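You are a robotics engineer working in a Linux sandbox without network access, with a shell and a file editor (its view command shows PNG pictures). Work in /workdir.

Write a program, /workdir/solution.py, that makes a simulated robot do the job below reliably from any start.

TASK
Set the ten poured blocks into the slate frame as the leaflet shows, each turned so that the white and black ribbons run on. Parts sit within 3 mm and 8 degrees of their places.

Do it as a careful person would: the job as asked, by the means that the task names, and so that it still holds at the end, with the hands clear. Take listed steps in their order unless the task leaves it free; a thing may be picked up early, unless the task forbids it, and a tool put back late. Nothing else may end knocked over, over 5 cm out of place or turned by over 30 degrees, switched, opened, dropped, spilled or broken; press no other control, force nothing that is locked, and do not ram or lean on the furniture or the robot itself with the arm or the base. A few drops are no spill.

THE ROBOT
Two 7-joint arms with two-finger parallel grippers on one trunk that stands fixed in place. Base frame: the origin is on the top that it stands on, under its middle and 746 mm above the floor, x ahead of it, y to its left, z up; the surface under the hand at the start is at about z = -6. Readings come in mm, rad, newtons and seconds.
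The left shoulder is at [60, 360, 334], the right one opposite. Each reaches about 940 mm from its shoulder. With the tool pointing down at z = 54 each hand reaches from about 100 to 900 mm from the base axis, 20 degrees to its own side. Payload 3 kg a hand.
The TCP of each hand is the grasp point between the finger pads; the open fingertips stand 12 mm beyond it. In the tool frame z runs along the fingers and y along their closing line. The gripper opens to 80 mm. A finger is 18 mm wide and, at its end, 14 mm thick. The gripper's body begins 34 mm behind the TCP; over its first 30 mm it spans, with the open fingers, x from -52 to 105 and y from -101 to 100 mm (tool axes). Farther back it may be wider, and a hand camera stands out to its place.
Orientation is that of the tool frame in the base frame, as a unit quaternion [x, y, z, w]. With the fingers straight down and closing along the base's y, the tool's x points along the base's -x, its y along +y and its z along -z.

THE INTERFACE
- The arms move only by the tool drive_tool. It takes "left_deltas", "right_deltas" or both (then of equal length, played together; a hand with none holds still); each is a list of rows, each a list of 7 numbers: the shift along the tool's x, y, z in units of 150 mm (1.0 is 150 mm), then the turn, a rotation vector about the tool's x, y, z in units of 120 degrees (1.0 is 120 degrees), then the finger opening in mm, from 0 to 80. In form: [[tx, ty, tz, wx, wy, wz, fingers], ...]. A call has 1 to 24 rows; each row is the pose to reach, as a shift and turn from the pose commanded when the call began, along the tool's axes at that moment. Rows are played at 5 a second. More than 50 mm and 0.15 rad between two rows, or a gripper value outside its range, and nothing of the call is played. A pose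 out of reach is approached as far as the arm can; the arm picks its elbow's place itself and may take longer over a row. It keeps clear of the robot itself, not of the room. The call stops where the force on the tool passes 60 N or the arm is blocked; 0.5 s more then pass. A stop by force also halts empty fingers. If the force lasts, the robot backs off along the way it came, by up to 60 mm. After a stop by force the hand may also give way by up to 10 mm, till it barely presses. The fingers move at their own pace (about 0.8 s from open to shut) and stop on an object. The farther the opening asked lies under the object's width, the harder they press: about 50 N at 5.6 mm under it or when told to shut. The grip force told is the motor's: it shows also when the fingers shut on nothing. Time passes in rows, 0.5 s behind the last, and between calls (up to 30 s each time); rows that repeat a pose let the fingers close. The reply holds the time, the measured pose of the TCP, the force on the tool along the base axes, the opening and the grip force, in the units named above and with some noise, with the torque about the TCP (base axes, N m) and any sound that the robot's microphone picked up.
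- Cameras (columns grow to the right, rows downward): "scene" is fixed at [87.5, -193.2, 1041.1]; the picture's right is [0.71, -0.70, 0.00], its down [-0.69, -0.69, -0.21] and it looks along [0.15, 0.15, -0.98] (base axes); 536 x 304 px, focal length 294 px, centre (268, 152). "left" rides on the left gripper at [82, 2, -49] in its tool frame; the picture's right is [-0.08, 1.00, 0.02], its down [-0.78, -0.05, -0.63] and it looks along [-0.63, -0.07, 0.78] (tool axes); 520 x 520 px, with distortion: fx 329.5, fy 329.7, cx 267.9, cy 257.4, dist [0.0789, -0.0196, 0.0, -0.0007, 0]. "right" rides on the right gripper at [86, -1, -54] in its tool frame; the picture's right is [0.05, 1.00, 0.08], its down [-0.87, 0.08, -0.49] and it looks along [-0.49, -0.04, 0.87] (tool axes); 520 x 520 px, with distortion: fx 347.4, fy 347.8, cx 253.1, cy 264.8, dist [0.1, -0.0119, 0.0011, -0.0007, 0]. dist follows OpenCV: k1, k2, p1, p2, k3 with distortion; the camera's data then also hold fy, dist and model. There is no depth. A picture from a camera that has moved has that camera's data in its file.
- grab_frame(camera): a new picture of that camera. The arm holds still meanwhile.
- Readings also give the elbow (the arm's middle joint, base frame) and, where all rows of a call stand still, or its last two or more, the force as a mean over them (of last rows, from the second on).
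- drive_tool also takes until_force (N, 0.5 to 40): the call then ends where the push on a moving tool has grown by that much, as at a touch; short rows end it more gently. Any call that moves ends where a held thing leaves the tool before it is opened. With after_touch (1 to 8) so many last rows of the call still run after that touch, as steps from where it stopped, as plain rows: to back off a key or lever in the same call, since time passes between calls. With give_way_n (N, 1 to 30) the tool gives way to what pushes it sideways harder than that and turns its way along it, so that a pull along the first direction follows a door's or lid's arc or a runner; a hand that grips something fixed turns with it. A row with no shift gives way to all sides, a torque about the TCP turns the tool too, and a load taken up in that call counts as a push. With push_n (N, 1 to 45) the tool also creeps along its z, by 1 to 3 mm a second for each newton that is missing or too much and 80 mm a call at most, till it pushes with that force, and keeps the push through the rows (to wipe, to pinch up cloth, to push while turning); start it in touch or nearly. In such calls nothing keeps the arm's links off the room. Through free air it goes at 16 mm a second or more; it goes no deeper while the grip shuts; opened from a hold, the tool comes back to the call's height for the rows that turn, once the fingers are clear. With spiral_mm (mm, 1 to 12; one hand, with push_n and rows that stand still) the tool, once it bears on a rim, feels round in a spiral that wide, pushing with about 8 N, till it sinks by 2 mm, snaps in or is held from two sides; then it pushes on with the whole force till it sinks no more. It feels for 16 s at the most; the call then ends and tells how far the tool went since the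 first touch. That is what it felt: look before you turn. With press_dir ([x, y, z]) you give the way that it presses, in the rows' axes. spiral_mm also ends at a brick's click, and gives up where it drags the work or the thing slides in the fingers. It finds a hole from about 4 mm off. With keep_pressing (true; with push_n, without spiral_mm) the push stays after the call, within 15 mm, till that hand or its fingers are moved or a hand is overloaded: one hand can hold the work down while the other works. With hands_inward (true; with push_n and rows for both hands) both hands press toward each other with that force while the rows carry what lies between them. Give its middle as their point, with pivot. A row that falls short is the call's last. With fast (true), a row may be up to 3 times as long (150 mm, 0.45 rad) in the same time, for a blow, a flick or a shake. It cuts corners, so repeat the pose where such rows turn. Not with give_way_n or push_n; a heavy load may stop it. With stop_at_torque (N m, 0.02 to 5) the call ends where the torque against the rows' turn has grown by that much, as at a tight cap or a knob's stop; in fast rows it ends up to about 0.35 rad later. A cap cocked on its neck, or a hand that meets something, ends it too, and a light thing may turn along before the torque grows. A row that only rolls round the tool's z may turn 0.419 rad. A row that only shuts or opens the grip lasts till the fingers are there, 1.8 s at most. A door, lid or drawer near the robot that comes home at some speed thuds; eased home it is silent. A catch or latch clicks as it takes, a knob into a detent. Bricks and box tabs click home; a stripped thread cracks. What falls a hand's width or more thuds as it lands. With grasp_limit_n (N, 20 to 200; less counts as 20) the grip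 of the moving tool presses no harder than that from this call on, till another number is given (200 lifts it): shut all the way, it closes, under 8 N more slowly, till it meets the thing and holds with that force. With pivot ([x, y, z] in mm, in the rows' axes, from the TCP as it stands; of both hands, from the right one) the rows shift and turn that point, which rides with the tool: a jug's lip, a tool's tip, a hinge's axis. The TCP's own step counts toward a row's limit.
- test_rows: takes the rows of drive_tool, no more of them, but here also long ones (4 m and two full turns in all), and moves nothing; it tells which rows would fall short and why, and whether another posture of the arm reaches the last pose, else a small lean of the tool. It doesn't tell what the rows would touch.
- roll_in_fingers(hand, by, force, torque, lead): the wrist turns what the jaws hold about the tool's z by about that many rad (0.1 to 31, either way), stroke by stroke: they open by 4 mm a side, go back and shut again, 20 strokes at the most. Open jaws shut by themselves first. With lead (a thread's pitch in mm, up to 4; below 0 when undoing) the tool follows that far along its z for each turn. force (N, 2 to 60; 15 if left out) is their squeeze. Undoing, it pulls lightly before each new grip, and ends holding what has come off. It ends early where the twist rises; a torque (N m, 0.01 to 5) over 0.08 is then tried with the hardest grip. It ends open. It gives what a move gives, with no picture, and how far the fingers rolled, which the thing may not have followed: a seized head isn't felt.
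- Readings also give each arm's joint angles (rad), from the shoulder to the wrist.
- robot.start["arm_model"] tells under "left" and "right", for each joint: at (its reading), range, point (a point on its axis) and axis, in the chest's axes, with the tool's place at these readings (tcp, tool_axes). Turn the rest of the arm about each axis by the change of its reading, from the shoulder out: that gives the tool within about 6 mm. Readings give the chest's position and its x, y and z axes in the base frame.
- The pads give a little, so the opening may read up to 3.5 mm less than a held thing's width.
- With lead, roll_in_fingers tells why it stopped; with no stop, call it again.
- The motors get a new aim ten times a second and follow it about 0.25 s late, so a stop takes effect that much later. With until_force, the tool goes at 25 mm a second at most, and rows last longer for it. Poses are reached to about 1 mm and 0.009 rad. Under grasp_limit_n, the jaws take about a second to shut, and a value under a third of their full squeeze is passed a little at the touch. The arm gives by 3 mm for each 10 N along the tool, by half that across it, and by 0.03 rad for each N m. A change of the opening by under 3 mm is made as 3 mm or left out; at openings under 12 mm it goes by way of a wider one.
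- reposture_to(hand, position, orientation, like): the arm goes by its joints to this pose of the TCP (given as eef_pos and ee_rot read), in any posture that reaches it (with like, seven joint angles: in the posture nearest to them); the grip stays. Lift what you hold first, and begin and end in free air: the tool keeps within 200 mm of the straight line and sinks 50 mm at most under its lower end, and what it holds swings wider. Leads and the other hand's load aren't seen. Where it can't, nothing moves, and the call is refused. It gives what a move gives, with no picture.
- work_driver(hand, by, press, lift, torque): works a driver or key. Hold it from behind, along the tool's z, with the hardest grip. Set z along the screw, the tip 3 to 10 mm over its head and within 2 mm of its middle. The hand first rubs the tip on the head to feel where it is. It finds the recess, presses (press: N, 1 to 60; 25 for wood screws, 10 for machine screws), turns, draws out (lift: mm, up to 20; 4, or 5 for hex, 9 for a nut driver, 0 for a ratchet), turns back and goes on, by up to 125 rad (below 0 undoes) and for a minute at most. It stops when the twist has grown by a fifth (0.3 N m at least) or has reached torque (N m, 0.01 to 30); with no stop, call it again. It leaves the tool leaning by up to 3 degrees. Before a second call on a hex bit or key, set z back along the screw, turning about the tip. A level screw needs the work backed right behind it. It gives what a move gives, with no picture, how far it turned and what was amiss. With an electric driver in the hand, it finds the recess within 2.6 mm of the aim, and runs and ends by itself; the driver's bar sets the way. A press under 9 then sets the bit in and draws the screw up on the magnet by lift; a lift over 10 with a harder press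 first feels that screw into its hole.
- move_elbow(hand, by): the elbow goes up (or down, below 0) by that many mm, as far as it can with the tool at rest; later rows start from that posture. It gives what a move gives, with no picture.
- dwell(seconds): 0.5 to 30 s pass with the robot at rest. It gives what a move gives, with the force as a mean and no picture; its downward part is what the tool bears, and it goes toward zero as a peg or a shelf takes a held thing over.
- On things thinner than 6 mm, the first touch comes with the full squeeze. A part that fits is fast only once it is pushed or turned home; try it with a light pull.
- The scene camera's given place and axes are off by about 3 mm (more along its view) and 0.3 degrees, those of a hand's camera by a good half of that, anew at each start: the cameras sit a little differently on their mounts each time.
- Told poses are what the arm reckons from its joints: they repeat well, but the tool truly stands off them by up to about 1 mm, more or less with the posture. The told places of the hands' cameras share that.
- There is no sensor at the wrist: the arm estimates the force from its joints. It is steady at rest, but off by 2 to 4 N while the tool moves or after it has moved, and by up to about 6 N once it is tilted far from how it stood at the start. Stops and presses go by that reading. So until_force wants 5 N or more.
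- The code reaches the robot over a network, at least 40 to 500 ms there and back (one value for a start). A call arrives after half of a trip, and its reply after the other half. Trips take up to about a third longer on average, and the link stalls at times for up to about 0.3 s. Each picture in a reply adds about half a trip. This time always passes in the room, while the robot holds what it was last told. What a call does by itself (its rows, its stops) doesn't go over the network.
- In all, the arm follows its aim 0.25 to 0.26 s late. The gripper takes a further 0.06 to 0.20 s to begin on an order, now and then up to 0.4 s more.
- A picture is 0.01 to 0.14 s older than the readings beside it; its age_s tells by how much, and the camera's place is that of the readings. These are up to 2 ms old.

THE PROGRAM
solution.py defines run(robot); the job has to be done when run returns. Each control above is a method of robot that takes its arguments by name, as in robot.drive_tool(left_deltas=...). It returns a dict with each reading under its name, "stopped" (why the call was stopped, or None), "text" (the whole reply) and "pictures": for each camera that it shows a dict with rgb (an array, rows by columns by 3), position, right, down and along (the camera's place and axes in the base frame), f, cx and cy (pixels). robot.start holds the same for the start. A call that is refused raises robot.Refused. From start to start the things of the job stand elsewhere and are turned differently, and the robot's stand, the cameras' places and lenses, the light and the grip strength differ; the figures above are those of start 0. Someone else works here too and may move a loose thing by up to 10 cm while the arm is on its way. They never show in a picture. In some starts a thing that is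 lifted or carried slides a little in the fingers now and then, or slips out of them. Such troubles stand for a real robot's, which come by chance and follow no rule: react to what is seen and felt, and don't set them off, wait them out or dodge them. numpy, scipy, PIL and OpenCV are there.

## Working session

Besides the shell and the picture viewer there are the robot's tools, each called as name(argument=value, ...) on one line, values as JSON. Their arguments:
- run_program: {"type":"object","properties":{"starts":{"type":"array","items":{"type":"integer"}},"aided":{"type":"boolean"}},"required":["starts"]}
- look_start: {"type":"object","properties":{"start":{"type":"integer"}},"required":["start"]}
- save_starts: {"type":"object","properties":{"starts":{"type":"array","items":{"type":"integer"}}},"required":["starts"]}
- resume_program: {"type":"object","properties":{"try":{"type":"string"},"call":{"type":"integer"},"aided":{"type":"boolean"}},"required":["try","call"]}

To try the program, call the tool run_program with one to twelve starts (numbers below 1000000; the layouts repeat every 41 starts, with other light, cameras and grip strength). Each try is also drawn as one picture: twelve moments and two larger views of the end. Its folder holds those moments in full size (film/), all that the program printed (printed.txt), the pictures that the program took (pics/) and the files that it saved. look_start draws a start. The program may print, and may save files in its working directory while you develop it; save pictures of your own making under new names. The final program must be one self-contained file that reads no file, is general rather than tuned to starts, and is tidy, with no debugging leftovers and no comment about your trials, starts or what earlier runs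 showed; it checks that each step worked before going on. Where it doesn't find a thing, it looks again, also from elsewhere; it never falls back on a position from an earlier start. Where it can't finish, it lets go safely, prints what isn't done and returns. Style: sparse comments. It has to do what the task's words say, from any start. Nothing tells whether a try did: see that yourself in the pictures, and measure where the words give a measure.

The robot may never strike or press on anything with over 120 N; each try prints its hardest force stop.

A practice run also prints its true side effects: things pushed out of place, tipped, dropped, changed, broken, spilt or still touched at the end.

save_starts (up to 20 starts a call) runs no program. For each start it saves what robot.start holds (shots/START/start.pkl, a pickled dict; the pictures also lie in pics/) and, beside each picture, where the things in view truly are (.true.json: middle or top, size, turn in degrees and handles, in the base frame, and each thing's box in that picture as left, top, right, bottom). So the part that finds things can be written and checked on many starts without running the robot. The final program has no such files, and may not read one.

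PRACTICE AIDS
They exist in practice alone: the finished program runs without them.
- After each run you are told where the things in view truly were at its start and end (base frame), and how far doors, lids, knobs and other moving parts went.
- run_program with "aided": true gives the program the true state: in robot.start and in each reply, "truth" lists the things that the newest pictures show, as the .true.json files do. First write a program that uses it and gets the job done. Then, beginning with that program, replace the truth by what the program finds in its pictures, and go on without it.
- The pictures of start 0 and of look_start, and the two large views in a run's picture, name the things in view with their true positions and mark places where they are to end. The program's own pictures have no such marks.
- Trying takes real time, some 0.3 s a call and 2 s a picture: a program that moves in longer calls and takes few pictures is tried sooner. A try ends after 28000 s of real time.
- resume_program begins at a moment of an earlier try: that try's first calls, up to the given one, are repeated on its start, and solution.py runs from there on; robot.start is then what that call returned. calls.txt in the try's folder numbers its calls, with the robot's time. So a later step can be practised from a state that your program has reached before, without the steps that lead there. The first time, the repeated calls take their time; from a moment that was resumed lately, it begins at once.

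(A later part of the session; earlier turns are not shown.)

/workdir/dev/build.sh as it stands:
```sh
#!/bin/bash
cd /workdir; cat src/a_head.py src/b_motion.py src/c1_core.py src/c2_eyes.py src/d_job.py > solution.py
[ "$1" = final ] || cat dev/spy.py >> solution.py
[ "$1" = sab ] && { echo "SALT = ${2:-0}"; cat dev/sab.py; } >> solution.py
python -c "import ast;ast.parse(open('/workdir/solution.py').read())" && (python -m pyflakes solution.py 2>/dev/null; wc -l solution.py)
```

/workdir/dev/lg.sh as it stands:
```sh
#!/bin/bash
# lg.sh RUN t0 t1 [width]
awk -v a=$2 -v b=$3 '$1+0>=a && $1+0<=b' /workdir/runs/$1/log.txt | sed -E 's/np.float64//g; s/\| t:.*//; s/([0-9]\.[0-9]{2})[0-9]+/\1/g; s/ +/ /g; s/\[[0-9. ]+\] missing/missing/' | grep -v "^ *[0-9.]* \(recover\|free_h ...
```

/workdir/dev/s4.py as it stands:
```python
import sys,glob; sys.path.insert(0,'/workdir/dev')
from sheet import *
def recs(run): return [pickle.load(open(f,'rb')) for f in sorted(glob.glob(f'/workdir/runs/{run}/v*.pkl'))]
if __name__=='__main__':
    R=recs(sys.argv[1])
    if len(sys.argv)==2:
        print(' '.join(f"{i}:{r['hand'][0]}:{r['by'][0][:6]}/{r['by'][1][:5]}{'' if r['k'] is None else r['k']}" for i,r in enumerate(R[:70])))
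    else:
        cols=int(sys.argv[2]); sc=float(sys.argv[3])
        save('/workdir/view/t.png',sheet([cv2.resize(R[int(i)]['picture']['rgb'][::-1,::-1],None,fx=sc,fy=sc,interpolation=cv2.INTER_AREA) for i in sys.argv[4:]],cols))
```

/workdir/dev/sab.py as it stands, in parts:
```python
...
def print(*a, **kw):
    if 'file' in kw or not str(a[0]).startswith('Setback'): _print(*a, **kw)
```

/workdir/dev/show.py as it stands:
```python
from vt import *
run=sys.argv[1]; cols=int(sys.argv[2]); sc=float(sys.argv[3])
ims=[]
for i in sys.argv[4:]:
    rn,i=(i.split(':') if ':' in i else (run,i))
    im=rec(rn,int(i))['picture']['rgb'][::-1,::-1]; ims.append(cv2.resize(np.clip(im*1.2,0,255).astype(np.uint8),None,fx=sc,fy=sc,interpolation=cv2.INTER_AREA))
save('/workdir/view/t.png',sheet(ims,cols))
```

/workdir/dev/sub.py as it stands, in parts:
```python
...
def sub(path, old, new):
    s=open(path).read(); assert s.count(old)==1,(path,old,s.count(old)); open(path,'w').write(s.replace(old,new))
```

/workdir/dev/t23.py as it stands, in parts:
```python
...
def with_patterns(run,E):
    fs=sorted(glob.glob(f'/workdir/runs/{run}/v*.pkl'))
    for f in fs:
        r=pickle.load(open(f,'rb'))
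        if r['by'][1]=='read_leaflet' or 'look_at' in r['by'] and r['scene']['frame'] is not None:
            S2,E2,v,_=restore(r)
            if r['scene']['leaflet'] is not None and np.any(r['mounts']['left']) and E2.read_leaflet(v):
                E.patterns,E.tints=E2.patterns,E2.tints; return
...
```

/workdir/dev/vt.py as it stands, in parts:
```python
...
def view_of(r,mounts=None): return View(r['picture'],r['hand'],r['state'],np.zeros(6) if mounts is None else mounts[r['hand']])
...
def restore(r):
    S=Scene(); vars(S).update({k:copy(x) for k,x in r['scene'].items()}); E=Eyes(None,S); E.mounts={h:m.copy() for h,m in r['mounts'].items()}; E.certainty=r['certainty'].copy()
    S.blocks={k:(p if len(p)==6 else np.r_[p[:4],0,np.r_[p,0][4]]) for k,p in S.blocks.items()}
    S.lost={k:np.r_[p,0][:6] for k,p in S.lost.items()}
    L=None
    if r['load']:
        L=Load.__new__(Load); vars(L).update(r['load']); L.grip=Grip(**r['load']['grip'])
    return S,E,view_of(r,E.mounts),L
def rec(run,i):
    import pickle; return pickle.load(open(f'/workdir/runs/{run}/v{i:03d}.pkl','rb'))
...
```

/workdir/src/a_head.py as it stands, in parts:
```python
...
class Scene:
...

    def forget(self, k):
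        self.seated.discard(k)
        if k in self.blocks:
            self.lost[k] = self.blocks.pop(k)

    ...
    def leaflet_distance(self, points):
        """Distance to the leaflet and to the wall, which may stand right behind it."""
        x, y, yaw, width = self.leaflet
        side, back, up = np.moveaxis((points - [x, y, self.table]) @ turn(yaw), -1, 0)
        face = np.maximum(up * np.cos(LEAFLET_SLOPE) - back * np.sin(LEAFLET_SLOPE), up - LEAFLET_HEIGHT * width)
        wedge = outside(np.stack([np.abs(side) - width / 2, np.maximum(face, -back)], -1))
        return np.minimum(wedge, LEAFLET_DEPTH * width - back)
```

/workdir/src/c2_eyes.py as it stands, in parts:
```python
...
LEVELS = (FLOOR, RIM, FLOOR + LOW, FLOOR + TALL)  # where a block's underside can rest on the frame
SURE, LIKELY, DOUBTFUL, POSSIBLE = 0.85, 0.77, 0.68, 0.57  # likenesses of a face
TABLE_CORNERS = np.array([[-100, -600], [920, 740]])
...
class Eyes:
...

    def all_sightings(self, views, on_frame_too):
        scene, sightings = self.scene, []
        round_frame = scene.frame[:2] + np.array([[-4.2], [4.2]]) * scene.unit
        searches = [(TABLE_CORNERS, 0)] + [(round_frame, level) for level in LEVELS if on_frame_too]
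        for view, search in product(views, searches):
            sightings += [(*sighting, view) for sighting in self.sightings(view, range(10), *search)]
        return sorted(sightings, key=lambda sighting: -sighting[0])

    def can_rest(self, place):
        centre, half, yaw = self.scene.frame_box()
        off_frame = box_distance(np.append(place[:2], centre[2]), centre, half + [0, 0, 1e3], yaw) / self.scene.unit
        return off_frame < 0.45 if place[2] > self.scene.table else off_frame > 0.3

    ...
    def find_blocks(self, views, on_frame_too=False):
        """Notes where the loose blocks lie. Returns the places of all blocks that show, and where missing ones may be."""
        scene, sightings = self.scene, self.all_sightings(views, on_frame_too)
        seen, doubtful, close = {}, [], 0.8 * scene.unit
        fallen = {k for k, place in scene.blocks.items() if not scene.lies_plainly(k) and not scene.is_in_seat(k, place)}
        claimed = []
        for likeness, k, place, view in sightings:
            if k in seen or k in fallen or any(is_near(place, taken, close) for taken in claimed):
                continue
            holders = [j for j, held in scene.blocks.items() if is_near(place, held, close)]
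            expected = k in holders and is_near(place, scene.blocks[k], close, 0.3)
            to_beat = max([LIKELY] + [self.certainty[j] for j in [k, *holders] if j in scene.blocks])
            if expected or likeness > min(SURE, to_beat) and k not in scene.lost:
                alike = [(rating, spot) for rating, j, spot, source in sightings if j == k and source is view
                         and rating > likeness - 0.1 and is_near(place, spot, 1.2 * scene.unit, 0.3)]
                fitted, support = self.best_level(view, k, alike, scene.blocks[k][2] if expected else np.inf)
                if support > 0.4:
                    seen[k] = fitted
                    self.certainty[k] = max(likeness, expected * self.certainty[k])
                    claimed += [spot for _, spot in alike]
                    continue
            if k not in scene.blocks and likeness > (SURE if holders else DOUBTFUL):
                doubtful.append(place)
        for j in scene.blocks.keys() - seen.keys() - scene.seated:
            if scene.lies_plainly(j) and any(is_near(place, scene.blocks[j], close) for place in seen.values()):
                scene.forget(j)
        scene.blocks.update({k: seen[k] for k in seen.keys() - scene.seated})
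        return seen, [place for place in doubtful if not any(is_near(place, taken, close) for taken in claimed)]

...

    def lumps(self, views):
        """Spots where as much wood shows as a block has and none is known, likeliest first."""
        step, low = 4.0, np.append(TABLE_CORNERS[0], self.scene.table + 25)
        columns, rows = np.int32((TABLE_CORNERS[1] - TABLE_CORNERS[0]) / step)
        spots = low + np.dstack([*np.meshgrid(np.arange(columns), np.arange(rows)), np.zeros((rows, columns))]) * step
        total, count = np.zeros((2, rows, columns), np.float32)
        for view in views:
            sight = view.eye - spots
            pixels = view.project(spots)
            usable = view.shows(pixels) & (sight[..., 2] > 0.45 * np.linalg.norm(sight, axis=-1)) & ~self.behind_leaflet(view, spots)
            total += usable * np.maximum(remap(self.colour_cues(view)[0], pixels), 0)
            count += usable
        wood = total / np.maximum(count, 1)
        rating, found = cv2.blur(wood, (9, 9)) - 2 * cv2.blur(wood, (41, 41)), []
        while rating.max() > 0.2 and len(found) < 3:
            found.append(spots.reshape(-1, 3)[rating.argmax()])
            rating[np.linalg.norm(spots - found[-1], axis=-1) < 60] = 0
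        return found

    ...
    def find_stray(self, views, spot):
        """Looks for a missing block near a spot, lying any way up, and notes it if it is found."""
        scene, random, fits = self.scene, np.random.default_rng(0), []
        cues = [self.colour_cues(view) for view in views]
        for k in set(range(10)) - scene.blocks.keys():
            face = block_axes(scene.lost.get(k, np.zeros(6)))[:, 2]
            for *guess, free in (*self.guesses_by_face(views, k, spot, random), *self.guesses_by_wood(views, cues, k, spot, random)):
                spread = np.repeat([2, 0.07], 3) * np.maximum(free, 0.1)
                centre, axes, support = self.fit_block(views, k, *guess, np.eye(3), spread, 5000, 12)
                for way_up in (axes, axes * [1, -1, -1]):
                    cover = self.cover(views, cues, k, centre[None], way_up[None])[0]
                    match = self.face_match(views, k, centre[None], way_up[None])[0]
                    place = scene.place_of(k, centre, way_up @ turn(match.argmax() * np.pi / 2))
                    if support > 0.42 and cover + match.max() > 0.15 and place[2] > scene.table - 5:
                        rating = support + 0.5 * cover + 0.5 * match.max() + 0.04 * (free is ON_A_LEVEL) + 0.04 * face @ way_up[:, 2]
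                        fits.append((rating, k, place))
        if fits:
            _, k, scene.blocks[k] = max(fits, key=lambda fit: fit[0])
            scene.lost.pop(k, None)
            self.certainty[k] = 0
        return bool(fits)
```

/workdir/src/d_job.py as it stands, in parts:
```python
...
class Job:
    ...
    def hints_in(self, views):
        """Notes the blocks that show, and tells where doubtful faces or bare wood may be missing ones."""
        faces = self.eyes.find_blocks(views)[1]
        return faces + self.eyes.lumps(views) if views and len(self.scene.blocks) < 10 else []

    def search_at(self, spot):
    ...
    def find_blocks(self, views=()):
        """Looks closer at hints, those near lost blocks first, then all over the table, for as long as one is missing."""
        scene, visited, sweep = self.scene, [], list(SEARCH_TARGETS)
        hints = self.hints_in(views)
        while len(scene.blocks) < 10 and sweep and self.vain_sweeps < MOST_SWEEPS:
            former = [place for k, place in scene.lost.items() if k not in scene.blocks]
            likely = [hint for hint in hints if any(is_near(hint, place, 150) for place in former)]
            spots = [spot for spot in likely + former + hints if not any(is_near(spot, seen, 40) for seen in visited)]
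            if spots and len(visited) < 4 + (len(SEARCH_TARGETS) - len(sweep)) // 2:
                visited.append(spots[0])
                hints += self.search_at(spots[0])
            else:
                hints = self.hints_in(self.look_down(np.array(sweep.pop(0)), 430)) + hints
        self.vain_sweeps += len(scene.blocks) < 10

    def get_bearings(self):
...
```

```bash
cd /workdir; ls runs | tail -8; ls runs/025_start17 | head -5; python dev/rep2.py 025_start17 | tail -40 | cut -c1-220; cat dev/t24.py; cat dev/vt.py; cat dev/sab.py
```

```text
023_start12
023_start13
023_start14
024_start13
025_start13
025_start16
025_start17
025_start18
all.txt
calls.txt
film
film.png
log.txt
== 025_start17
   140.6 find_stray [[v25 v26 v27] [ 208. -136. 18.54]] -> True  7:[ 207.22 -138.47 -6.68 -2.97 -0.01 3.14] err[-61.78 13.53 -0.45 -70.09] tilt0
   156.6 force left pick g  [ 207.2 -144.7 10.3 -1.4 0.95] [2.6, -2.0, 3.5] [ 1.04 1.1 0.38 1.31 -0.34 1.76 0.11]
   159.7 !! pick block 7 was not caught 
   933.9 find_stray [[v134] [916. 476. 18.14]] -> False 
   953.0 find_stray [[v137] [916. 632. 18.14]] -> False 
   1042.2 find_stray [[v152] [912. 636. 18.14]] -> False 
   1051.5 find_stray [[v153] [916. 476. 18.14]] -> False 
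   1120.4 !! work no block that is due can be found and reached 
   1172.5 find_stray [[v174] [916. 632. 18.74]] -> False 
   1182.1 find_stray [[v175] [916. 468. 18.74]] -> False 
   1286.8 find_stray [[v192] [916. 632. 18.74]] -> False 
   1296.9 find_stray [[v193] [916. 468. 18.74]] -> False 
   1368.3 !! work no block that is due can be found and reached 
   1368.3 !! work no block that is due can be found and reached 
   1368.3 !! work no block that is due can be found and reached 
   1368.3 !! work no block that is due can be found and reached 
   1368.3 !! work no block that is due can be found and reached 
   1368.3 !! work no block that is due can be found and reached 
   1368.3 !! work no block that is due can be found and reached 
   1368.3 !! work no block that is due can be found and reached 
   1368.3 !! work no block that is due can be found and reached 
   1368.3 !! work no block that is due can be found and reached 
   1368.3 !! work no block that is due can be found and reached 
   1368.3 !! work no block that is due can be found and reached 
   good: 0@13 90@-6 0@-6 11@5 0@-6 0@6 15@5 0@-7 13@3 0@-7 90@-7 0@-7
"""offline find_stray: python t24.py RUN:i,j,k:x,y ..."""
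from t23 import *
ims=[]
for arg in sys.argv[1:]:
    run,idx,spot=arg.split(':'); idx=list(map(int,idx.split(','))); spot=np.array(list(map(float,spot.split(','))))
    rs=[rec(run,i) for i in idx]; S,E,v,L=restore(rs[-1]); with_patterns(run,E)
    if len(spot)>2: S.forget(int(spot[2]))
    views=[view_of(r,E.mounts) for r in rs]; miss=[k for k in range(10) if k not in S.blocks]
    t0=time.time(); ok=E.find_stray(views,spot)
    print(run,idx,ok,'%.1fs'%(time.time()-t0))
    for k in miss:
        t=rs[-1]['truth'].get(tname(k),{}); print('  ',k,S.blocks.get(k), S.block_box(k)[0] if k in S.blocks else '',t.get('centre'),t.get('yaw'),t.get('tilt'))
        if k in S.blocks:
            e=box_edges(S,k,S.block_box(k)[0],block_axes(S.blocks[k]))
            ims+=[cv2.resize(zoom(v,[e[4:],e[:4]],z=3,g=1.2),(300,300)) for v in views]
if ims: save('/workdir/view/t.png',sheet(ims,6))
import sys,glob,time; sys.path.insert(0,'/workdir/dev')
from util import load, truth, sheet, save
from s4 import recs
import os
_src=''.join(open('/workdir/src/'+f).read() for f in ('a_head.py','b_motion.py','c1_core.py','c2_eyes.py') if os.path.exists('/workdir/src/'+f))
exec(compile(_src,'all','exec'))
open('/workdir/view/all.py','w').write(_src)
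np.set_printoptions(suppress=True,precision=2,linewidth=170)
COL=['purple','blue','green','yellow','red']
def tname(k): return ('low ' if k in STEPS[0] else 'tall ')+COL[k//2]+' block'
def view_of(r,mounts=None): return View(r['picture'],r['hand'],r['state'],np.zeros(6) if mounts is None else mounts[r['hand']])
def draw(v,ends_list,z=1.5,g=1.2,mask=False,col=(0,255,0)):
    im=np.clip(v.rgb*g,0,255).astype(np.uint8)
    if mask: im[v.free==0]=im[v.free==0]//2+np.uint8([100,0,0])
    im=cv2.resize(im,None,fx=z,fy=z,interpolation=cv2.INTER_CUBIC)
    for ends in ends_list:
        for a,b in ends:
            a,b=a+(b-a)*.2,b+(a-b)*.2
            cv2.line(im,tuple(np.int32(((a+.5)*z-.5)*16)),tuple(np.int32(((b+.5)*z-.5)*16)),col,1,cv2.LINE_AA,4)
    return im[::-1,::-1]
def restore(r):
    S=Scene(); vars(S).update({k:copy(x) for k,x in r['scene'].items()}); E=Eyes(None,S); E.mounts={h:m.copy() for h,m in r['mounts'].items()}; E.certainty=r['certainty'].copy()
    S.blocks={k:(p if len(p)==6 else np.r_[p[:4],0,np.r_[p,0][4]]) for k,p in S.blocks.items()}
    S.lost={k:np.r_[p,0][:6] for k,p in S.lost.items()}
    L=None
    if r['load']:
        L=Load.__new__(Load); vars(L).update(r['load']); L.grip=Grip(**r['load']['grip'])
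    return S,E,view_of(r,E.mounts),L
def rec(run,i):
    import pickle; return pickle.load(open(f'/workdir/runs/{run}/v{i:03d}.pkl','rb'))
def box_edges(S,k,c,ax,shrink=0):
    half=np.array([.5,.5,HEIGHTS[k]/2])*S.unit-shrink; top,bot=ring(0,half[:2],half[2]),ring(0,half[:2],-half[2])
    return np.concatenate([top,bot,np.stack([bot[:,0],top[:,0]],1)])@ax.T+c
def zoom(v,edges_list,z=4,g=1.6,pad=25):
    P=v.project(np.concatenate(edges_list)).reshape(-1,2); lo=np.clip(P.min(0)-pad,0,520).astype(int); hi=np.clip(P.max(0)+pad,0,520).astype(int)
    im=np.clip(v.rgb*g,0,255).astype(np.uint8)[lo[1]:hi[1],lo[0]:hi[0]]; im=cv2.resize(im,None,fx=z,fy=z,interpolation=cv2.INTER_CUBIC)
    for e,col in zip(edges_list,((0,255,0),(0,255,255),(255,0,255))):
        for a,b in e:
            for p in v.project(np.linspace(a,b,14)): cv2.circle(im,tuple(np.int32(((p-lo+.5)*z-.5)*16)),20,col,-1,cv2.LINE_AA,4)
    return im[::-1,::-1]


# ---- dev only: lets blocks fall on purpose, to practise the recovery
_pick = Job.pick
SAB = dict(done=[], rng=None)
def pick(self, k, option):
    if not _pick(self, k, option): return False
    S, M, hand = self.scene, self.mover, option.hand
    if SAB['rng'] is None: SAB['rng'] = np.random.default_rng(int(self.mover.robot.start['pictures']['left']['rgb'].sum()) + SALT)
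    rng = SAB['rng']
    if len(S.seated) in SAB['done'] or len(S.seated) not in SAB.setdefault('when', list(rng.choice(10, 8, False))): return True
    SAB['done'].append(len(S.seated))
    for _ in range(8):
        kind = rng.choice(['table', 'frame', 'frame', 'pocket', 'pocket', 'block'])
        here = M.pose(hand); loose = [j for j in S.blocks if j != k and j not in S.seated]
        if kind == 'table': xy = here[:2] + (S.seat(k)[:2] - here[:2]) * rng.uniform(0, 0.5) + rng.normal(0, 10, 2)
        elif kind == 'frame': xy = S.frame[:2] + turn(S.frame[2])[:2, :2] @ (SLAB * S.unit * rng.uniform(-1.05, 1.05, 2))
        elif kind == 'pocket':
            free = [j for j in range(10) if j not in S.seated]
            j = rng.choice(sorted(free, key=lambda j: -sum(is_near(S.seat(j), S.seat(i), 1.3 * S.unit) for i in S.seated))[:2]); xy = S.seat(j)[:2] + rng.normal(0, 2, 2)
        elif loose: xy = S.blocks[rng.choice(loose)][:2] + rng.normal(0, 18, 2)
        else: continue
        goal = np.r_[xy, here[2] + rng.uniform(8, 20), here[3] + rng.uniform(-0.8, 0.8), rng.choice([0, 0.1, 0.25, 0.5])]
        if kind == 'pocket': goal[3:] = S.frame[2] + np.pi / 2 * np.round((goal[3] - S.frame[2]) / (np.pi / 2)), option.grip.lean
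        route, _ = M.find_route(hand, [(goal, goal)], loaded=True)
        if route: break
    else: return True
    M.move(hand, route.waypoints[:-1])
    M.set_fingers(hand, 80); M.state = M.robot.dwell(seconds=1.0)
    SPY['truth'].update({t['name']: t for t in M.robot.grab_frame(camera='scene').get('truth', [])})
    t = SPY['truth'].get(NAMES[k] + ' block', {})
    log('DROP', k, kind, goal, t.get('centre'), 'tilt', t.get('tilt'))
    raise Setback(f'practice drop {k}')
Job.pick = pick
MOST_SETBACKS = 22
_overview = Job.overview
def overview(self):
    r = _overview(self)
    SPY['truth'].update({t['name']: t for t in self.mover.robot.grab_frame(camera='scene').get('truth', [])})
    for k in self.scene.lost:
        t = SPY['truth'].get(NAMES[k] + ' block', {}); log('LOST', k, t.get('centre'), 'tilt', t.get('tilt'))
    return r
Job.overview = overview
_print = print
def print(*a, **kw):
    if 'file' in kw or not str(a[0]).startswith('Setback'): _print(*a, **kw)
```

```bash
cd /workdir; dev/lg.sh 025_start17 850 960 200
```

```text
 854.0 DROP 1 frame [262.35 25.91 101.08 -0.8 0.25] [266.0, 46.0, 54.0] tilt 0
 854.0 !! work practice drop 1 
 858.3 LOST 1 [266.0, 46.0, 54.0] tilt 0
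 858.3 track_frame [[v122 v123]] -> True S[0.80 0.80] [295.37 62.85 58. -6.86 45.56] err[-0.63 0.85 -0.01]
 858.3 find_blocks [[v122 v123]] -> S[] missing [1]
 858.3 lumps [[v122 v123]] -> [[852. 628. 18.14] [856. 432. 18.14] [916. 476. 18.14]] S[] 
 862.6 find_blocks [[v124]] -> S[] missing [1]
 862.6 lumps [[v124]] -> [] S[] 
 865.9 find_blocks [[v124 v125]] -> S[] missing [1]
 865.9 lumps [[v124 v125]] -> [] S[] 
 865.9 search_at [[264.51 28.78 -6.86 5.59 0. 0. ]] -> [] 
 868.2 find_blocks [[v126]] -> S[] missing [1]
 868.2 lumps [[v126]] -> [[372. 140. 18.14]] S[] 
 870.3 find_blocks [[v126 v127]] -> S[] missing [1]
 870.3 lumps [[v126 v127]] -> [] S[] 
 870.3 search_at [[267.55 71.3 -6.86 5.59 0. 0. ]] -> [] 
 877.8 find_blocks [[v128]] -> S[] missing [1]
 877.8 lumps [[v128]] -> [[864. 460. 18.14] [916. 500. 18.14]] S[] 
 886.5 find_blocks [[v128 v129]] -> S[] missing [1]
 886.5 lumps [[v128 v129]] -> [[852. 456. 18.14] [916. 508. 18.14]] S[] 
 886.5 search_at [[852. 628. 18.14]] -> [[852. 456. 18.14] [916. 508. 18.14]] 
 896.6 find_blocks [[v130]] -> S[] missing [1]
 896.6 lumps [[v130]] -> [[916. 348. 18.14]] S[] 
 906.3 find_blocks [[v130 v131]] -> S[] missing [1]
 906.3 lumps [[v130 v131]] -> [[916. 348. 18.14]] S[] 
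 906.3 search_at [[856. 432. 18.14]] -> [[916. 348. 18.14]] 
 912.9 find_blocks [[v132]] -> S[] missing [1]
 912.9 lumps [[v132]] -> [[260. 44. 18.14]] S[] 
 923.5 find_blocks [[v133]] -> S[] missing [1]
 923.5 lumps [[v133]] -> [] S[] 
 929.6 find_blocks [[v134]] -> S[] missing [1]
 929.6 lumps [[v134]] -> [[912. 348. 18.14]] S[] 
 933.9 find_blocks [[v134]] -> S[] missing [1]
 933.9 lumps [[v134]] -> [[912. 348. 18.14]] S[] 
 933.9 find_blocks [[v134]] -> S[] missing [1]
 933.9 lumps [[v134]] -> [[912. 348. 18.14]] S[] 
 933.9 find_stray [[v134] [916. 476. 18.14]] -> False S[0.41 0.42 0.73 0.53 0.53 0.60 0.47 0.47] 
 933.9 search_at [[916. 476. 18.14]] -> [[912. 348. 18.14]] 
 937.9 find_blocks [[v135]] -> S[] missing [1]
 937.9 lumps [[v135]] -> [] S[] 
 941.4 find_blocks [[v136]] -> S[] missing [1]
 941.4 lumps [[v136]] -> [[916. 632. 18.14] [916. 468. 18.14] [844. 412. 18.14]] S[] 
 948.4 find_blocks [[v137]] -> S[] missing [1]
 948.4 lumps [[v137]] -> [[864. 460. 18.14] [732. 556. 18.14]] S[] 
 953.0 find_blocks [[v137]] -> S[] missing [1]
 953.0 lumps [[v137]] -> [[864. 460. 18.14] [732. 556. 18.14]] S[] 
 953.0 find_blocks [[v137]] -> S[] missing [1]
 953.0 lumps [[v137]] -> [[864. 460. 18.14] [732. 556. 18.14]] S[] 
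 953.0 find_stray [[v137] [916. 632. 18.14]] -> False S[0.19 0.19 0.47 0.47 0.53 0.55 0.39 0.40] 
 953.0 search_at [[916. 632. 18.14]] -> [[864. 460. 18.14] [732. 556. 18.14]] 
 958.8 find_blocks [[v138]] -> S[] missing [1]
 958.8 lumps [[v138]] -> [[ 680. -160. 18.14] [260. 64. 18.14] [ 632. -204. 18.14]] S[] 
```

```bash
cd /workdir/dev; python show.py 025_start17 3 0.8 122 123 124 125 126 127
```

```text
(no output)
```

View /workdir/view/t.png

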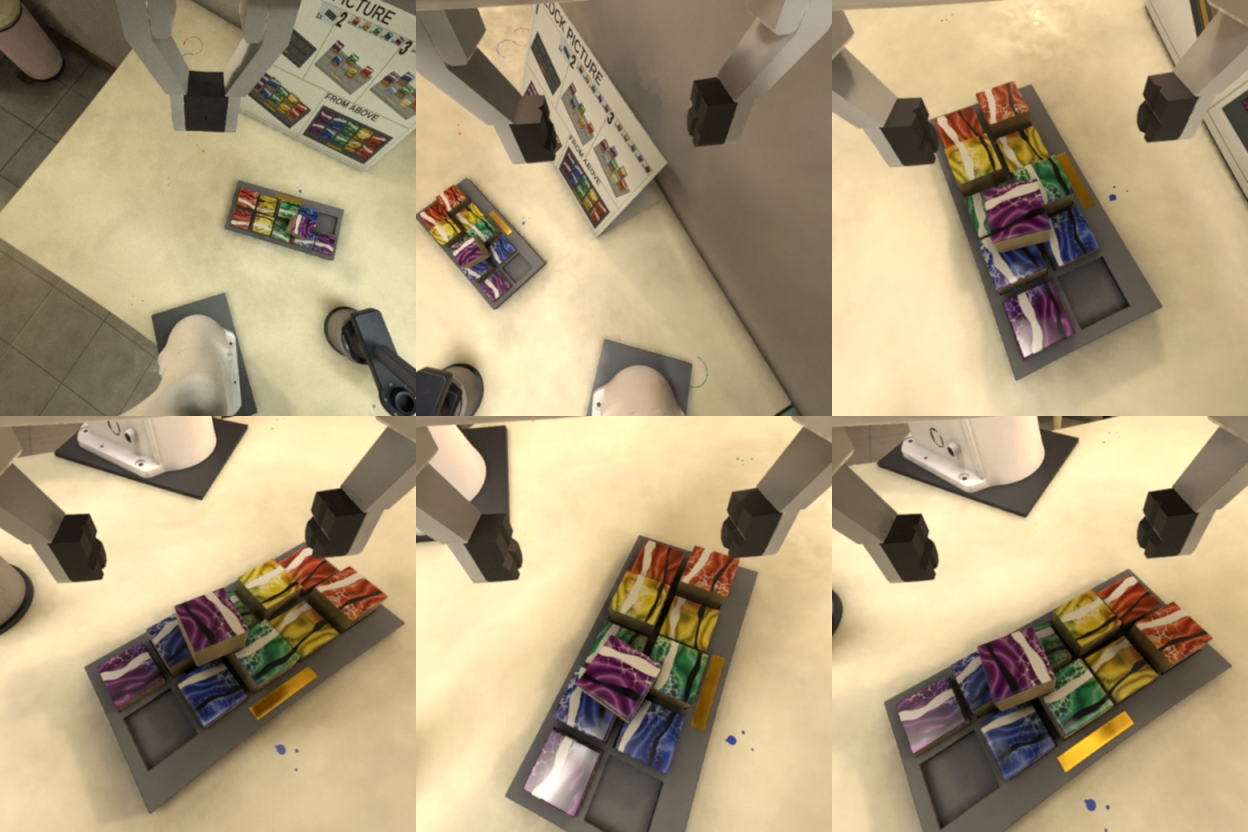

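```bash
cd /workdir/dev; cat sub.py; python - <<'E'
from sub import *
sub(C, '''    def all_sightings(self, views, on_frame_too):
        scene, sightings = self.scene, []
        round_frame = scene.frame[:2] + np.array([[-4.2], [4.2]]) * scene.unit
        searches = [(TABLE_CORNERS, 0)] + [(round_frame, level) for level in LEVELS if on_frame_too]
        for view, search in product(views, searches):
            sightings += [(*sighting, view) for sighting in self.sightings(view, range(10), *search)]
        return sorted(sightings, key=lambda sighting: -sighting[0])
''', '''    def all_sightings(self, views, ks, levels):
        round_frame = self.scene.frame[:2] + np.array([[-4.2], [4.2]]) * self.scene.unit
        sightings = [(*sighting, view) for view, level in product(views, levels)
                     for sighting in self.sightings(view, ks, round_frame if level else TABLE_CORNERS, level)]
        return sorted(sightings, key=lambda sighting: -sighting[0])
''')
sub(C, '''        scene, sightings = self.scene, self.all_sightings(views, on_frame_too)
''', '''        scene, sightings = self.scene, self.all_sightings(views, range(10), (0, *LEVELS) if on_frame_too else (0,))
''')
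sub(C, '''    def lumps(self, views):
''', '''    def faces_on_frame(self, views):
        """Places on the frame or on its blocks where the faces of missing blocks may show."""
        sightings = self.all_sightings(views, self.scene.missing(), LEVELS)
        return [place for likeness, _, place, _ in sightings if likeness > DOUBTFUL and self.can_rest(place)][:3]

    def lumps(self, views):
''')
sub(C, '''        rating, found = cv2.blur(wood, (9, 9)) - 2 * cv2.blur(wood, (41, 41)), []
''', '''        rating, found = cv2.blur(wood, (9, 9)) - 2 * cv2.blur(wood, (41, 41)), []
        rating[self.scene.leaflet_distance(spots) < 0] = 0
''')
sub(C, '''        for k in set(range(10)) - scene.blocks.keys():
''', '''        for k in scene.missing():
''')
sub(A, '''    def forget(self, k):
''', '''    def missing(self):
        return [k for k in range(10) if k not in self.blocks]

    def forget(self, k):
''')
sub(D, '''        faces = self.eyes.find_blocks(views)[1]
        return faces + self.eyes.lumps(views) if views and len(self.scene.blocks) < 10 else []
''', '''        eyes = self.eyes
        faces = eyes.find_blocks(views)[1]
        return faces + eyes.faces_on_frame(views) + eyes.lumps(views) if views and self.scene.missing() else []
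''')
sub(D, '''        while len(scene.blocks) < 10 and sweep and''', '''        while scene.missing() and sweep and''')
sub(D, '''        self.vain_sweeps += len(scene.blocks) < 10
''', '''        self.vain_sweeps += bool(scene.missing())
''')
E
cat t23.py | head -30
python - <<'E'
from t23 import *
run='025_start17'
for idx in ([122,123],[124],[124,125],[126,127]):
    rs=[rec(run,i) for i in idx]; S,E,v,L=restore(rs[-1]); with_patterns(run,E); S.forget(1)
    views=[view_of(r,E.mounts) for r in rs]; t0=time.time()
    print(idx,[(round(float(l),2),p) for l,k,p,v in E.all_sightings(views,[1],LEVELS)[:4]], time.time()-t0); print(E.lumps(views))
E
python t24.py 025_start17:124,125,126:266,46
```

```text
B,D,C,A,K=('/workdir/src/'+n for n in ('b_motion.py','d_job.py','c2_eyes.py','a_head.py','c1_core.py'))
def sub(path, old, new):
    s=open(path).read(); assert s.count(old)==1,(path,old,s.count(old)); open(path,'w').write(s.replace(old,new))
from vt import *
import pickle
def with_patterns(run,E):
    fs=sorted(glob.glob(f'/workdir/runs/{run}/v*.pkl'))
    for f in fs:
        r=pickle.load(open(f,'rb'))
        if r['by'][1]=='read_leaflet' or 'look_at' in r['by'] and r['scene']['frame'] is not None:
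            S2,E2,v,_=restore(r)
            if r['scene']['leaflet'] is not None and np.any(r['mounts']['left']) and E2.read_leaflet(v):
                E.patterns,E.tints=E2.patterns,E2.tints; return
if __name__=='__main__':
    run='021_start38'
    r=rec(run,46); S,E,v,L=restore(r); with_patterns(run,E)
    E.track_frame([v])
    for l,k,p,_ in E.all_sightings([v],True):
        if k==8: print('%.2f'%l,p,E.settle(v,k,p),S.seat(8))
    seen,_=E.find_blocks([v],True)
    for k in sorted(seen): print(k,seen[k]-S.seat(k))
    save('/workdir/view/t.png',draw(v,[v.project(box_edges(S,8,S.block_box(8,seen[8])[0],block_axes(seen[8])))],z=1.6))
[122, 123] [(0.95, array([265.69,  56.17,  22.15,   5.59,   0.  ,   0.  ])), (0.94, array([265.69,  47.06,  37.1 ,   5.59,   0.  ,   0.  ])), (0.93, array([265.69,  62.25,  12.18,   5.59,   0.  ,   0.  ])), (0.93, array([262.65,  40.99,  22.15,   5.59,   0.  ,   0.  ]))] 0.41100382804870605
[array([852.  , 628.  ,  18.68]), array([856.  , 432.  ,  18.68]), array([916.  , 476.  ,  18.68])]
[124] [(0.9, array([268.04,  47.66,  36.56,   5.59,   0.  ,   0.  ])), (0.86, array([271.07,  53.74,  21.62,   5.59,   0.  ,   0.  ])), (0.81, array([274.11,  56.78,  11.64,   5.59,   0.  ,   0.  ])), (0.75, array([277.15,  59.81,   3.8 ,   5.59,   0.  ,   0.  ]))] 0.13168668746948242
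[]
[124, 125] [(0.91, array([268.04,  47.66,  36.56,   5.59,   0.  ,   0.  ])), (0.9, array([268.04,  47.66,  36.56,   5.59,   0.  ,   0.  ])), (0.89, array([261.96,  56.78,  21.62,   5.59,   0.  ,   0.  ])), (0.86, array([271.07,  53.74,  21.62,   5.59,   0.  ,   0.  ]))] 0.29604339599609375
[]
[126, 127] [(0.9, array([265.  ,  47.66,  36.56,   5.59,   0.  ,   0.  ])), (0.89, array([265.  ,  47.66,  36.56,   5.59,   0.  ,   0.  ])), (0.87, array([268.04,  50.7 ,  21.62,   5.59,   0.  ,   0.  ])), (0.85, array([265.  ,  50.7 ,  21.62,   5.59,   0.  ,   0.  ]))] 0.2797262668609619
[]
025_start17 [124, 125, 126] True 1.5s
   1 [267.22  46.11  38.36  -0.74   0.     0.  ] [267.22  46.11  54.74] [266.0, 46.0, 54.0] -42.0 0
```

```bash
cd /workdir; dev/build.sh; df -h . | tail -1; du -sh runs; cat dev/rep.py
```

```text
1955 solution.py
/dev/vda        252G  4.4G   77G   6% /
2.9G	runs
"""summary of runs: python dev/rep.py 015"""
import sys,glob,re
for d in sorted(sum([glob.glob(f'/workdir/runs/{a}*') for a in sys.argv[1:]],[])):
    try: L=open(d+'/log.txt').read().split('\n')
    except Exception as e: print(d,e); continue
    ph=[float(l.split('-> ')[1].split()[0]) for l in L if l[7:17]=='press_home']
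    first=[l for l in L if ' agreed ' in l]
    print('==',d.split('/')[-1],'first',first[0].split()[0] if first else None,'press',' '.join('%.1f'%p for p in ph),'relays',sum(l[7:12]=='lower' for l in L))
    for l in L:
        if '!!' in l: print('  ',l.split('|')[0][:150])
        elif re.search(r' (miss|force|STOP) ',l[:14]) or ('-> False' in l and ' find_blocks' not in l): print('  ',l[:210])
```

run_program(starts=[19,20,21,22,23,25], aided=true)

```text
start 19: the program ran to its end; ended at 385 s after 263 calls; force stops 0; side effects: none; picture: runs/026_start19/film.png
truly, at the start (base frame, mm): slate frame middle [360.0, -26.0, 2.0], turned -83.0 degrees; low purple block middle [295.0, 237.0, 1.0], turned 44.0 degrees; tall purple block middle [239.0, -223.0, 8.0], turned -14.0 degrees; tall blue block middle [401.0, -292.0, 8.0], turned 85.0 degrees; low blue block middle [222.0, 149.0, 1.0], turned -78.0 degrees; low green block middle [266.0, -312.0, 1.0], turned 138.0 degrees; tall green block middle [223.0, 18.0, 8.0], turned 175.0 degrees; tall yellow block middle [149.0, 77.0, 8.0], turned -97.0 degrees; low yellow block middle [126.0, -45.0, 1.0], turned -130.0 degrees; low red block middle [405.0, 184.0, 1.0], turned -176.0 degrees; tall red block middle [476.0, 392.0, 8.0], turned 104.0 degrees; leaflet middle [598.0, -32.0, 130.0], turned -94.0 degrees
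truly, at the end (base frame, mm): slate frame middle [360.0, -27.0, 2.0], turned -83.0 degrees; low purple block middle [380.0, 82.0, 12.0], turned -82.0 degrees; tall purple block middle [328.0, 76.0, 19.0], turned -82.0 degrees; tall blue block middle [387.0, 29.0, 19.0], turned -82.0 degrees; low blue block middle [334.0, 23.0, 12.0], turned -83.0 degrees; low green block middle [393.0, -23.0, 12.0], turned -83.0 degrees; tall green block middle [341.0, -29.0, 19.0], turned -84.0 degrees; tall yellow block middle [400.0, -74.0, 19.0], turned -83.0 degrees; low yellow block middle [348.0, -82.0, 12.0], turned -83.0 degrees; low red block middle [407.0, -127.0, 12.0], turned -82.0 degrees; tall red block middle [354.0, -134.0, 19.0], turned -83.0 degrees
All ten blocks sit in the frame as the leaflet shows.
t 385 cpu 17 pics 46

start 20: the program ran to its end; ended at 400 s after 255 calls; force stops 0; side effects: none; picture: runs/026_start20/film.png
truly, at the start (base frame, mm): slate frame middle [379.0, 74.0, 1.0], turned 136.0 degrees; low purple block middle [439.0, -134.0, 0.0], turned -5.0 degrees; tall purple block middle [464.0, -204.0, 7.0], turned -125.0 degrees; tall blue block middle [261.0, -228.0, 7.0], turned -3.0 degrees; low blue block middle [254.0, -128.0, 0.0], turned -97.0 degrees; low green block middle [475.0, 271.0, 0.0], turned -153.0 degrees; tall green block middle [144.0, 6.0, 7.0], turned -1.0 degrees; tall yellow block middle [403.0, 546.0, 7.0], turned 141.0 degrees; low yellow block middle [194.0, 169.0, 0.0], turned -24.0 degrees; low red block middle [458.0, 480.0, 0.0], turned -120.0 degrees; tall red block middle [287.0, 240.0, 7.0], turned -106.0 degrees; leaflet middle [664.0, 90.0, 125.0], turned -92.0 degrees
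truly, at the end (base frame, mm): slate frame middle [379.0, 74.0, 1.0], turned 136.0 degrees; low purple block middle [430.0, -20.0, 11.0], turned 136.0 degrees; tall purple block middle [465.0, 16.0, 18.0], turned 136.0 degrees; tall blue block middle [393.0, 15.0, 18.0], turned 136.0 degrees; low blue block middle [429.0, 52.0, 11.0], turned 136.0 degrees; low green block middle [357.0, 51.0, 11.0], turned 135.0 degrees; tall green block middle [392.0, 88.0, 18.0], turned 136.0 degrees; tall yellow block middle [320.0, 86.0, 18.0], turned 136.0 degrees; low yellow block middle [355.0, 123.0, 11.0], turned 136.0 degrees; low red block middle [284.0, 122.0, 11.0], turned 136.0 degrees; tall red block middle [319.0, 158.0, 18.0], turned 136.0 degrees
All ten blocks sit in the frame as the leaflet shows.
t 400 cpu 19 pics 47

start 21: the program ran to its end; ended at 507 s after 277 calls; force stops 0; side effects: none; picture: runs/026_start21/film.png
truly, at the start (base frame, mm): slate frame middle [387.0, 263.0, 3.0], turned 144.0 degrees; low purple block middle [521.0, 452.0, 3.0], turned 10.0 degrees; tall purple block middle [497.0, 93.0, 10.0], turned -140.0 degrees; tall blue block middle [148.0, 21.0, 10.0], turned -27.0 degrees; low blue block middle [252.0, 91.0, 3.0], turned -152.0 degrees; low green block middle [279.0, -129.0, 3.0], turned 109.0 degrees; tall green block middle [364.0, -30.0, 10.0], turned -105.0 degrees; tall yellow block middle [676.0, 230.0, 10.0], turned -169.0 degrees; low yellow block middle [681.0, 435.0, 3.0], turned 163.0 degrees; low red block middle [618.0, 338.0, 3.0], turned -41.0 degrees; tall red block middle [801.0, 307.0, 10.0], turned 152.0 degrees; leaflet middle [574.0, -96.0, 117.0], turned -141.0 degrees
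truly, at the end (base frame, mm): slate frame middle [387.0, 263.0, 3.0], turned 144.0 degrees; low purple block middle [456.0, 168.0, 14.0], turned 144.0 degrees; tall purple block middle [489.0, 214.0, 22.0], turned 143.0 degrees; tall blue block middle [412.0, 202.0, 22.0], turned 144.0 degrees; low blue block middle [444.0, 247.0, 14.0], turned 143.0 degrees; low green block middle [366.0, 235.0, 14.0], turned 144.0 degrees; tall green block middle [400.0, 280.0, 22.0], turned 143.0 degrees; tall yellow block middle [320.0, 268.0, 22.0], turned 144.0 degrees; low yellow block middle [354.0, 314.0, 14.0], turned 144.0 degrees; low red block middle [276.0, 302.0, 14.0], turned 143.0 degrees; tall red block middle [309.0, 346.0, 22.0], turned 144.0 degrees
Setback: the left arm finds no way to park
Setback: the left arm finds no way to park
Setback: the left arm finds no way to park
All ten blocks sit in the frame as the leaflet shows.
t 506 cpu 32 pics 51

start 22: the program ran to its end; ended at 363 s after 243 calls; force stops 0; side effects: none; picture: runs/026_start22/film.png
truly, at the start (base frame, mm): slate frame middle [378.0, -46.0, 1.0], turned -91.0 degrees; low purple block middle [493.0, 151.0, 0.0], turned -71.0 degrees; tall purple block middle [425.0, 199.0, 8.0], turned -118.0 degrees; tall blue block middle [498.0, -85.0, 8.0], turned -6.0 degrees; low blue block middle [270.0, -274.0, 0.0], turned -38.0 degrees; low green block middle [204.0, 198.0, 0.0], turned -93.0 degrees; tall green block middle [496.0, -198.0, 8.0], turned 105.0 degrees; tall yellow block middle [392.0, -244.0, 8.0], turned 147.0 degrees; low yellow block middle [218.0, 54.0, 0.0], turned 23.0 degrees; low red block middle [204.0, -58.0, 0.0], turned 90.0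 degrees; tall red block middle [374.0, 294.0, 8.0], turned -133.0 degrees; leaflet middle [651.0, 29.0, 132.0], turned -88.0 degrees
truly, at the end (base frame, mm): slate frame middle [377.0, -46.0, 1.0], turned -91.0 degrees; low purple block middle [413.0, 62.0, 11.0], turned -91.0 degrees; tall purple block middle [358.0, 63.0, 19.0], turned -91.0 degrees; tall blue block middle [412.0, 8.0, 19.0], turned -91.0 degrees; low blue block middle [357.0, 9.0, 11.0], turned -91.0 degrees; low green block middle [412.0, -47.0, 11.0], turned -91.0 degrees; tall green block middle [356.0, -46.0, 19.0], turned -91.0 degrees; tall yellow block middle [411.0, -102.0, 19.0], turned -91.0 degrees; low yellow block middle [356.0, -101.0, 11.0], turned -90.0 degrees; low red block middle [410.0, -156.0, 11.0], turned -91.0 degrees; tall red block middle [356.0, -156.0, 19.0], turned -90.0 degrees
All ten blocks sit in the frame as the leaflet shows.
t 363 cpu 20 pics 47

start 23: the program ran to its end; ended at 547 s after 305 calls; force stops 0; side effects: none; picture: runs/026_start23/film.png
truly, at the start (base frame, mm): slate frame middle [378.0, -11.0, 2.0], turned -166.0 degrees; low purple block middle [314.0, -345.0, 2.0], turned 155.0 degrees; tall purple block middle [250.0, -254.0, 9.0], turned -35.0 degrees; tall blue block middle [277.0, 200.0, 9.0], turned -32.0 degrees; low blue block middle [362.0, 122.0, 2.0], turned -29.0 degrees; low green block middle [385.0, 204.0, 2.0], turned 35.0 degrees; tall green block middle [172.0, -61.0, 9.0], turned 115.0 degrees; tall yellow block middle [495.0, 310.0, 9.0], turned -85.0 degrees; low yellow block middle [373.0, -203.0, 2.0], turned 80.0 degrees; low red block middle [613.0, -319.0, 2.0], turned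 29.0 degrees; tall red block middle [449.0, -191.0, 9.0], turned 127.0 degrees; leaflet middle [677.0, -48.0, 117.0], turned -88.0 degrees
truly, at the end (base frame, mm): slate frame middle [378.0, -10.0, 2.0], turned -166.0 degrees; low purple block middle [485.0, -17.0, 12.0], turned -166.0 degrees; tall purple block middle [473.0, 33.0, 19.0], turned -166.0 degrees; tall blue block middle [435.0, -29.0, 19.0], turned -166.0 degrees; low blue block middle [423.0, 20.0, 12.0], turned -166.0 degrees; low green block middle [386.0, -42.0, 12.0], turned -167.0 degrees; tall green block middle [374.0, 7.0, 19.0], turned -166.0 degrees; tall yellow block middle [337.0, -53.0, 19.0], turned -166.0 degrees; low yellow block middle [325.0, -4.0, 12.0], turned -167.0 degrees; low red block middle [288.0, -65.0, 12.0], turned -166.0 degrees; tall red block middle [275.0, -17.0, 19.0], turned -166.0 degrees
Setback: the right hand fell short: stopped in row 5 (right hand): the held thing left the tool; the commanded pose is now the measured one
Setback: the left hand fell short: stopped in row 5 (left hand): the held thing left the tool; the commanded pose is now the measured one
All ten blocks sit in the frame as the leaflet shows.
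t 547 cpu 34 pics 60

start 25: the program ran to its end; ended at 453 s after 243 calls; force stops 0; side effects: none; picture: runs/026_start25/film.png
truly, at the start (base frame, mm): slate frame middle [390.0, 119.0, 6.0], turned -94.0 degrees; low purple block middle [490.0, 361.0, 6.0], turned -174.0 degrees; tall purple block middle [522.0, 123.0, 14.0], turned -172.0 degrees; tall blue block middle [155.0, -9.0, 14.0], turned -50.0 degrees; low blue block middle [220.0, 212.0, 6.0], turned -113.0 degrees; low green block middle [512.0, -196.0, 6.0], turned 65.0 degrees; tall green block middle [410.0, -314.0, 14.0], turned 54.0 degrees; tall yellow block middle [285.0, 388.0, 14.0], turned -9.0 degrees; low yellow block middle [432.0, -142.0, 6.0], turned 4.0 degrees; low red block middle [545.0, 236.0, 6.0], turned 93.0 degrees; tall red block middle [531.0, -3.0, 14.0], turned 154.0 degrees; leaflet middle [683.0, 56.0, 128.0], turned -98.0 degrees
truly, at the end (base frame, mm): slate frame middle [390.0, 118.0, 6.0], turned -94.0 degrees; low purple block middle [434.0, 233.0, 18.0], turned -94.0 degrees; tall purple block middle [376.0, 236.0, 26.0], turned -94.0 degrees; tall blue block middle [430.0, 173.0, 26.0], turned -94.0 degrees; low blue block middle [372.0, 178.0, 18.0], turned -94.0 degrees; low green block middle [427.0, 116.0, 18.0], turned -94.0 degrees; tall green block middle [368.0, 120.0, 26.0], turned -94.0 degrees; tall yellow block middle [423.0, 58.0, 26.0], turned -93.0 degrees; low yellow block middle [365.0, 61.0, 18.0], turned -94.0 degrees; low red block middle [419.0, -2.0, 18.0], turned -94.0 degrees; tall red block middle [361.0, 2.0, 26.0], turned -94.0 degrees
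All ten blocks sit in the frame as the leaflet shows.
t 452 cpu 18 pics 46
```

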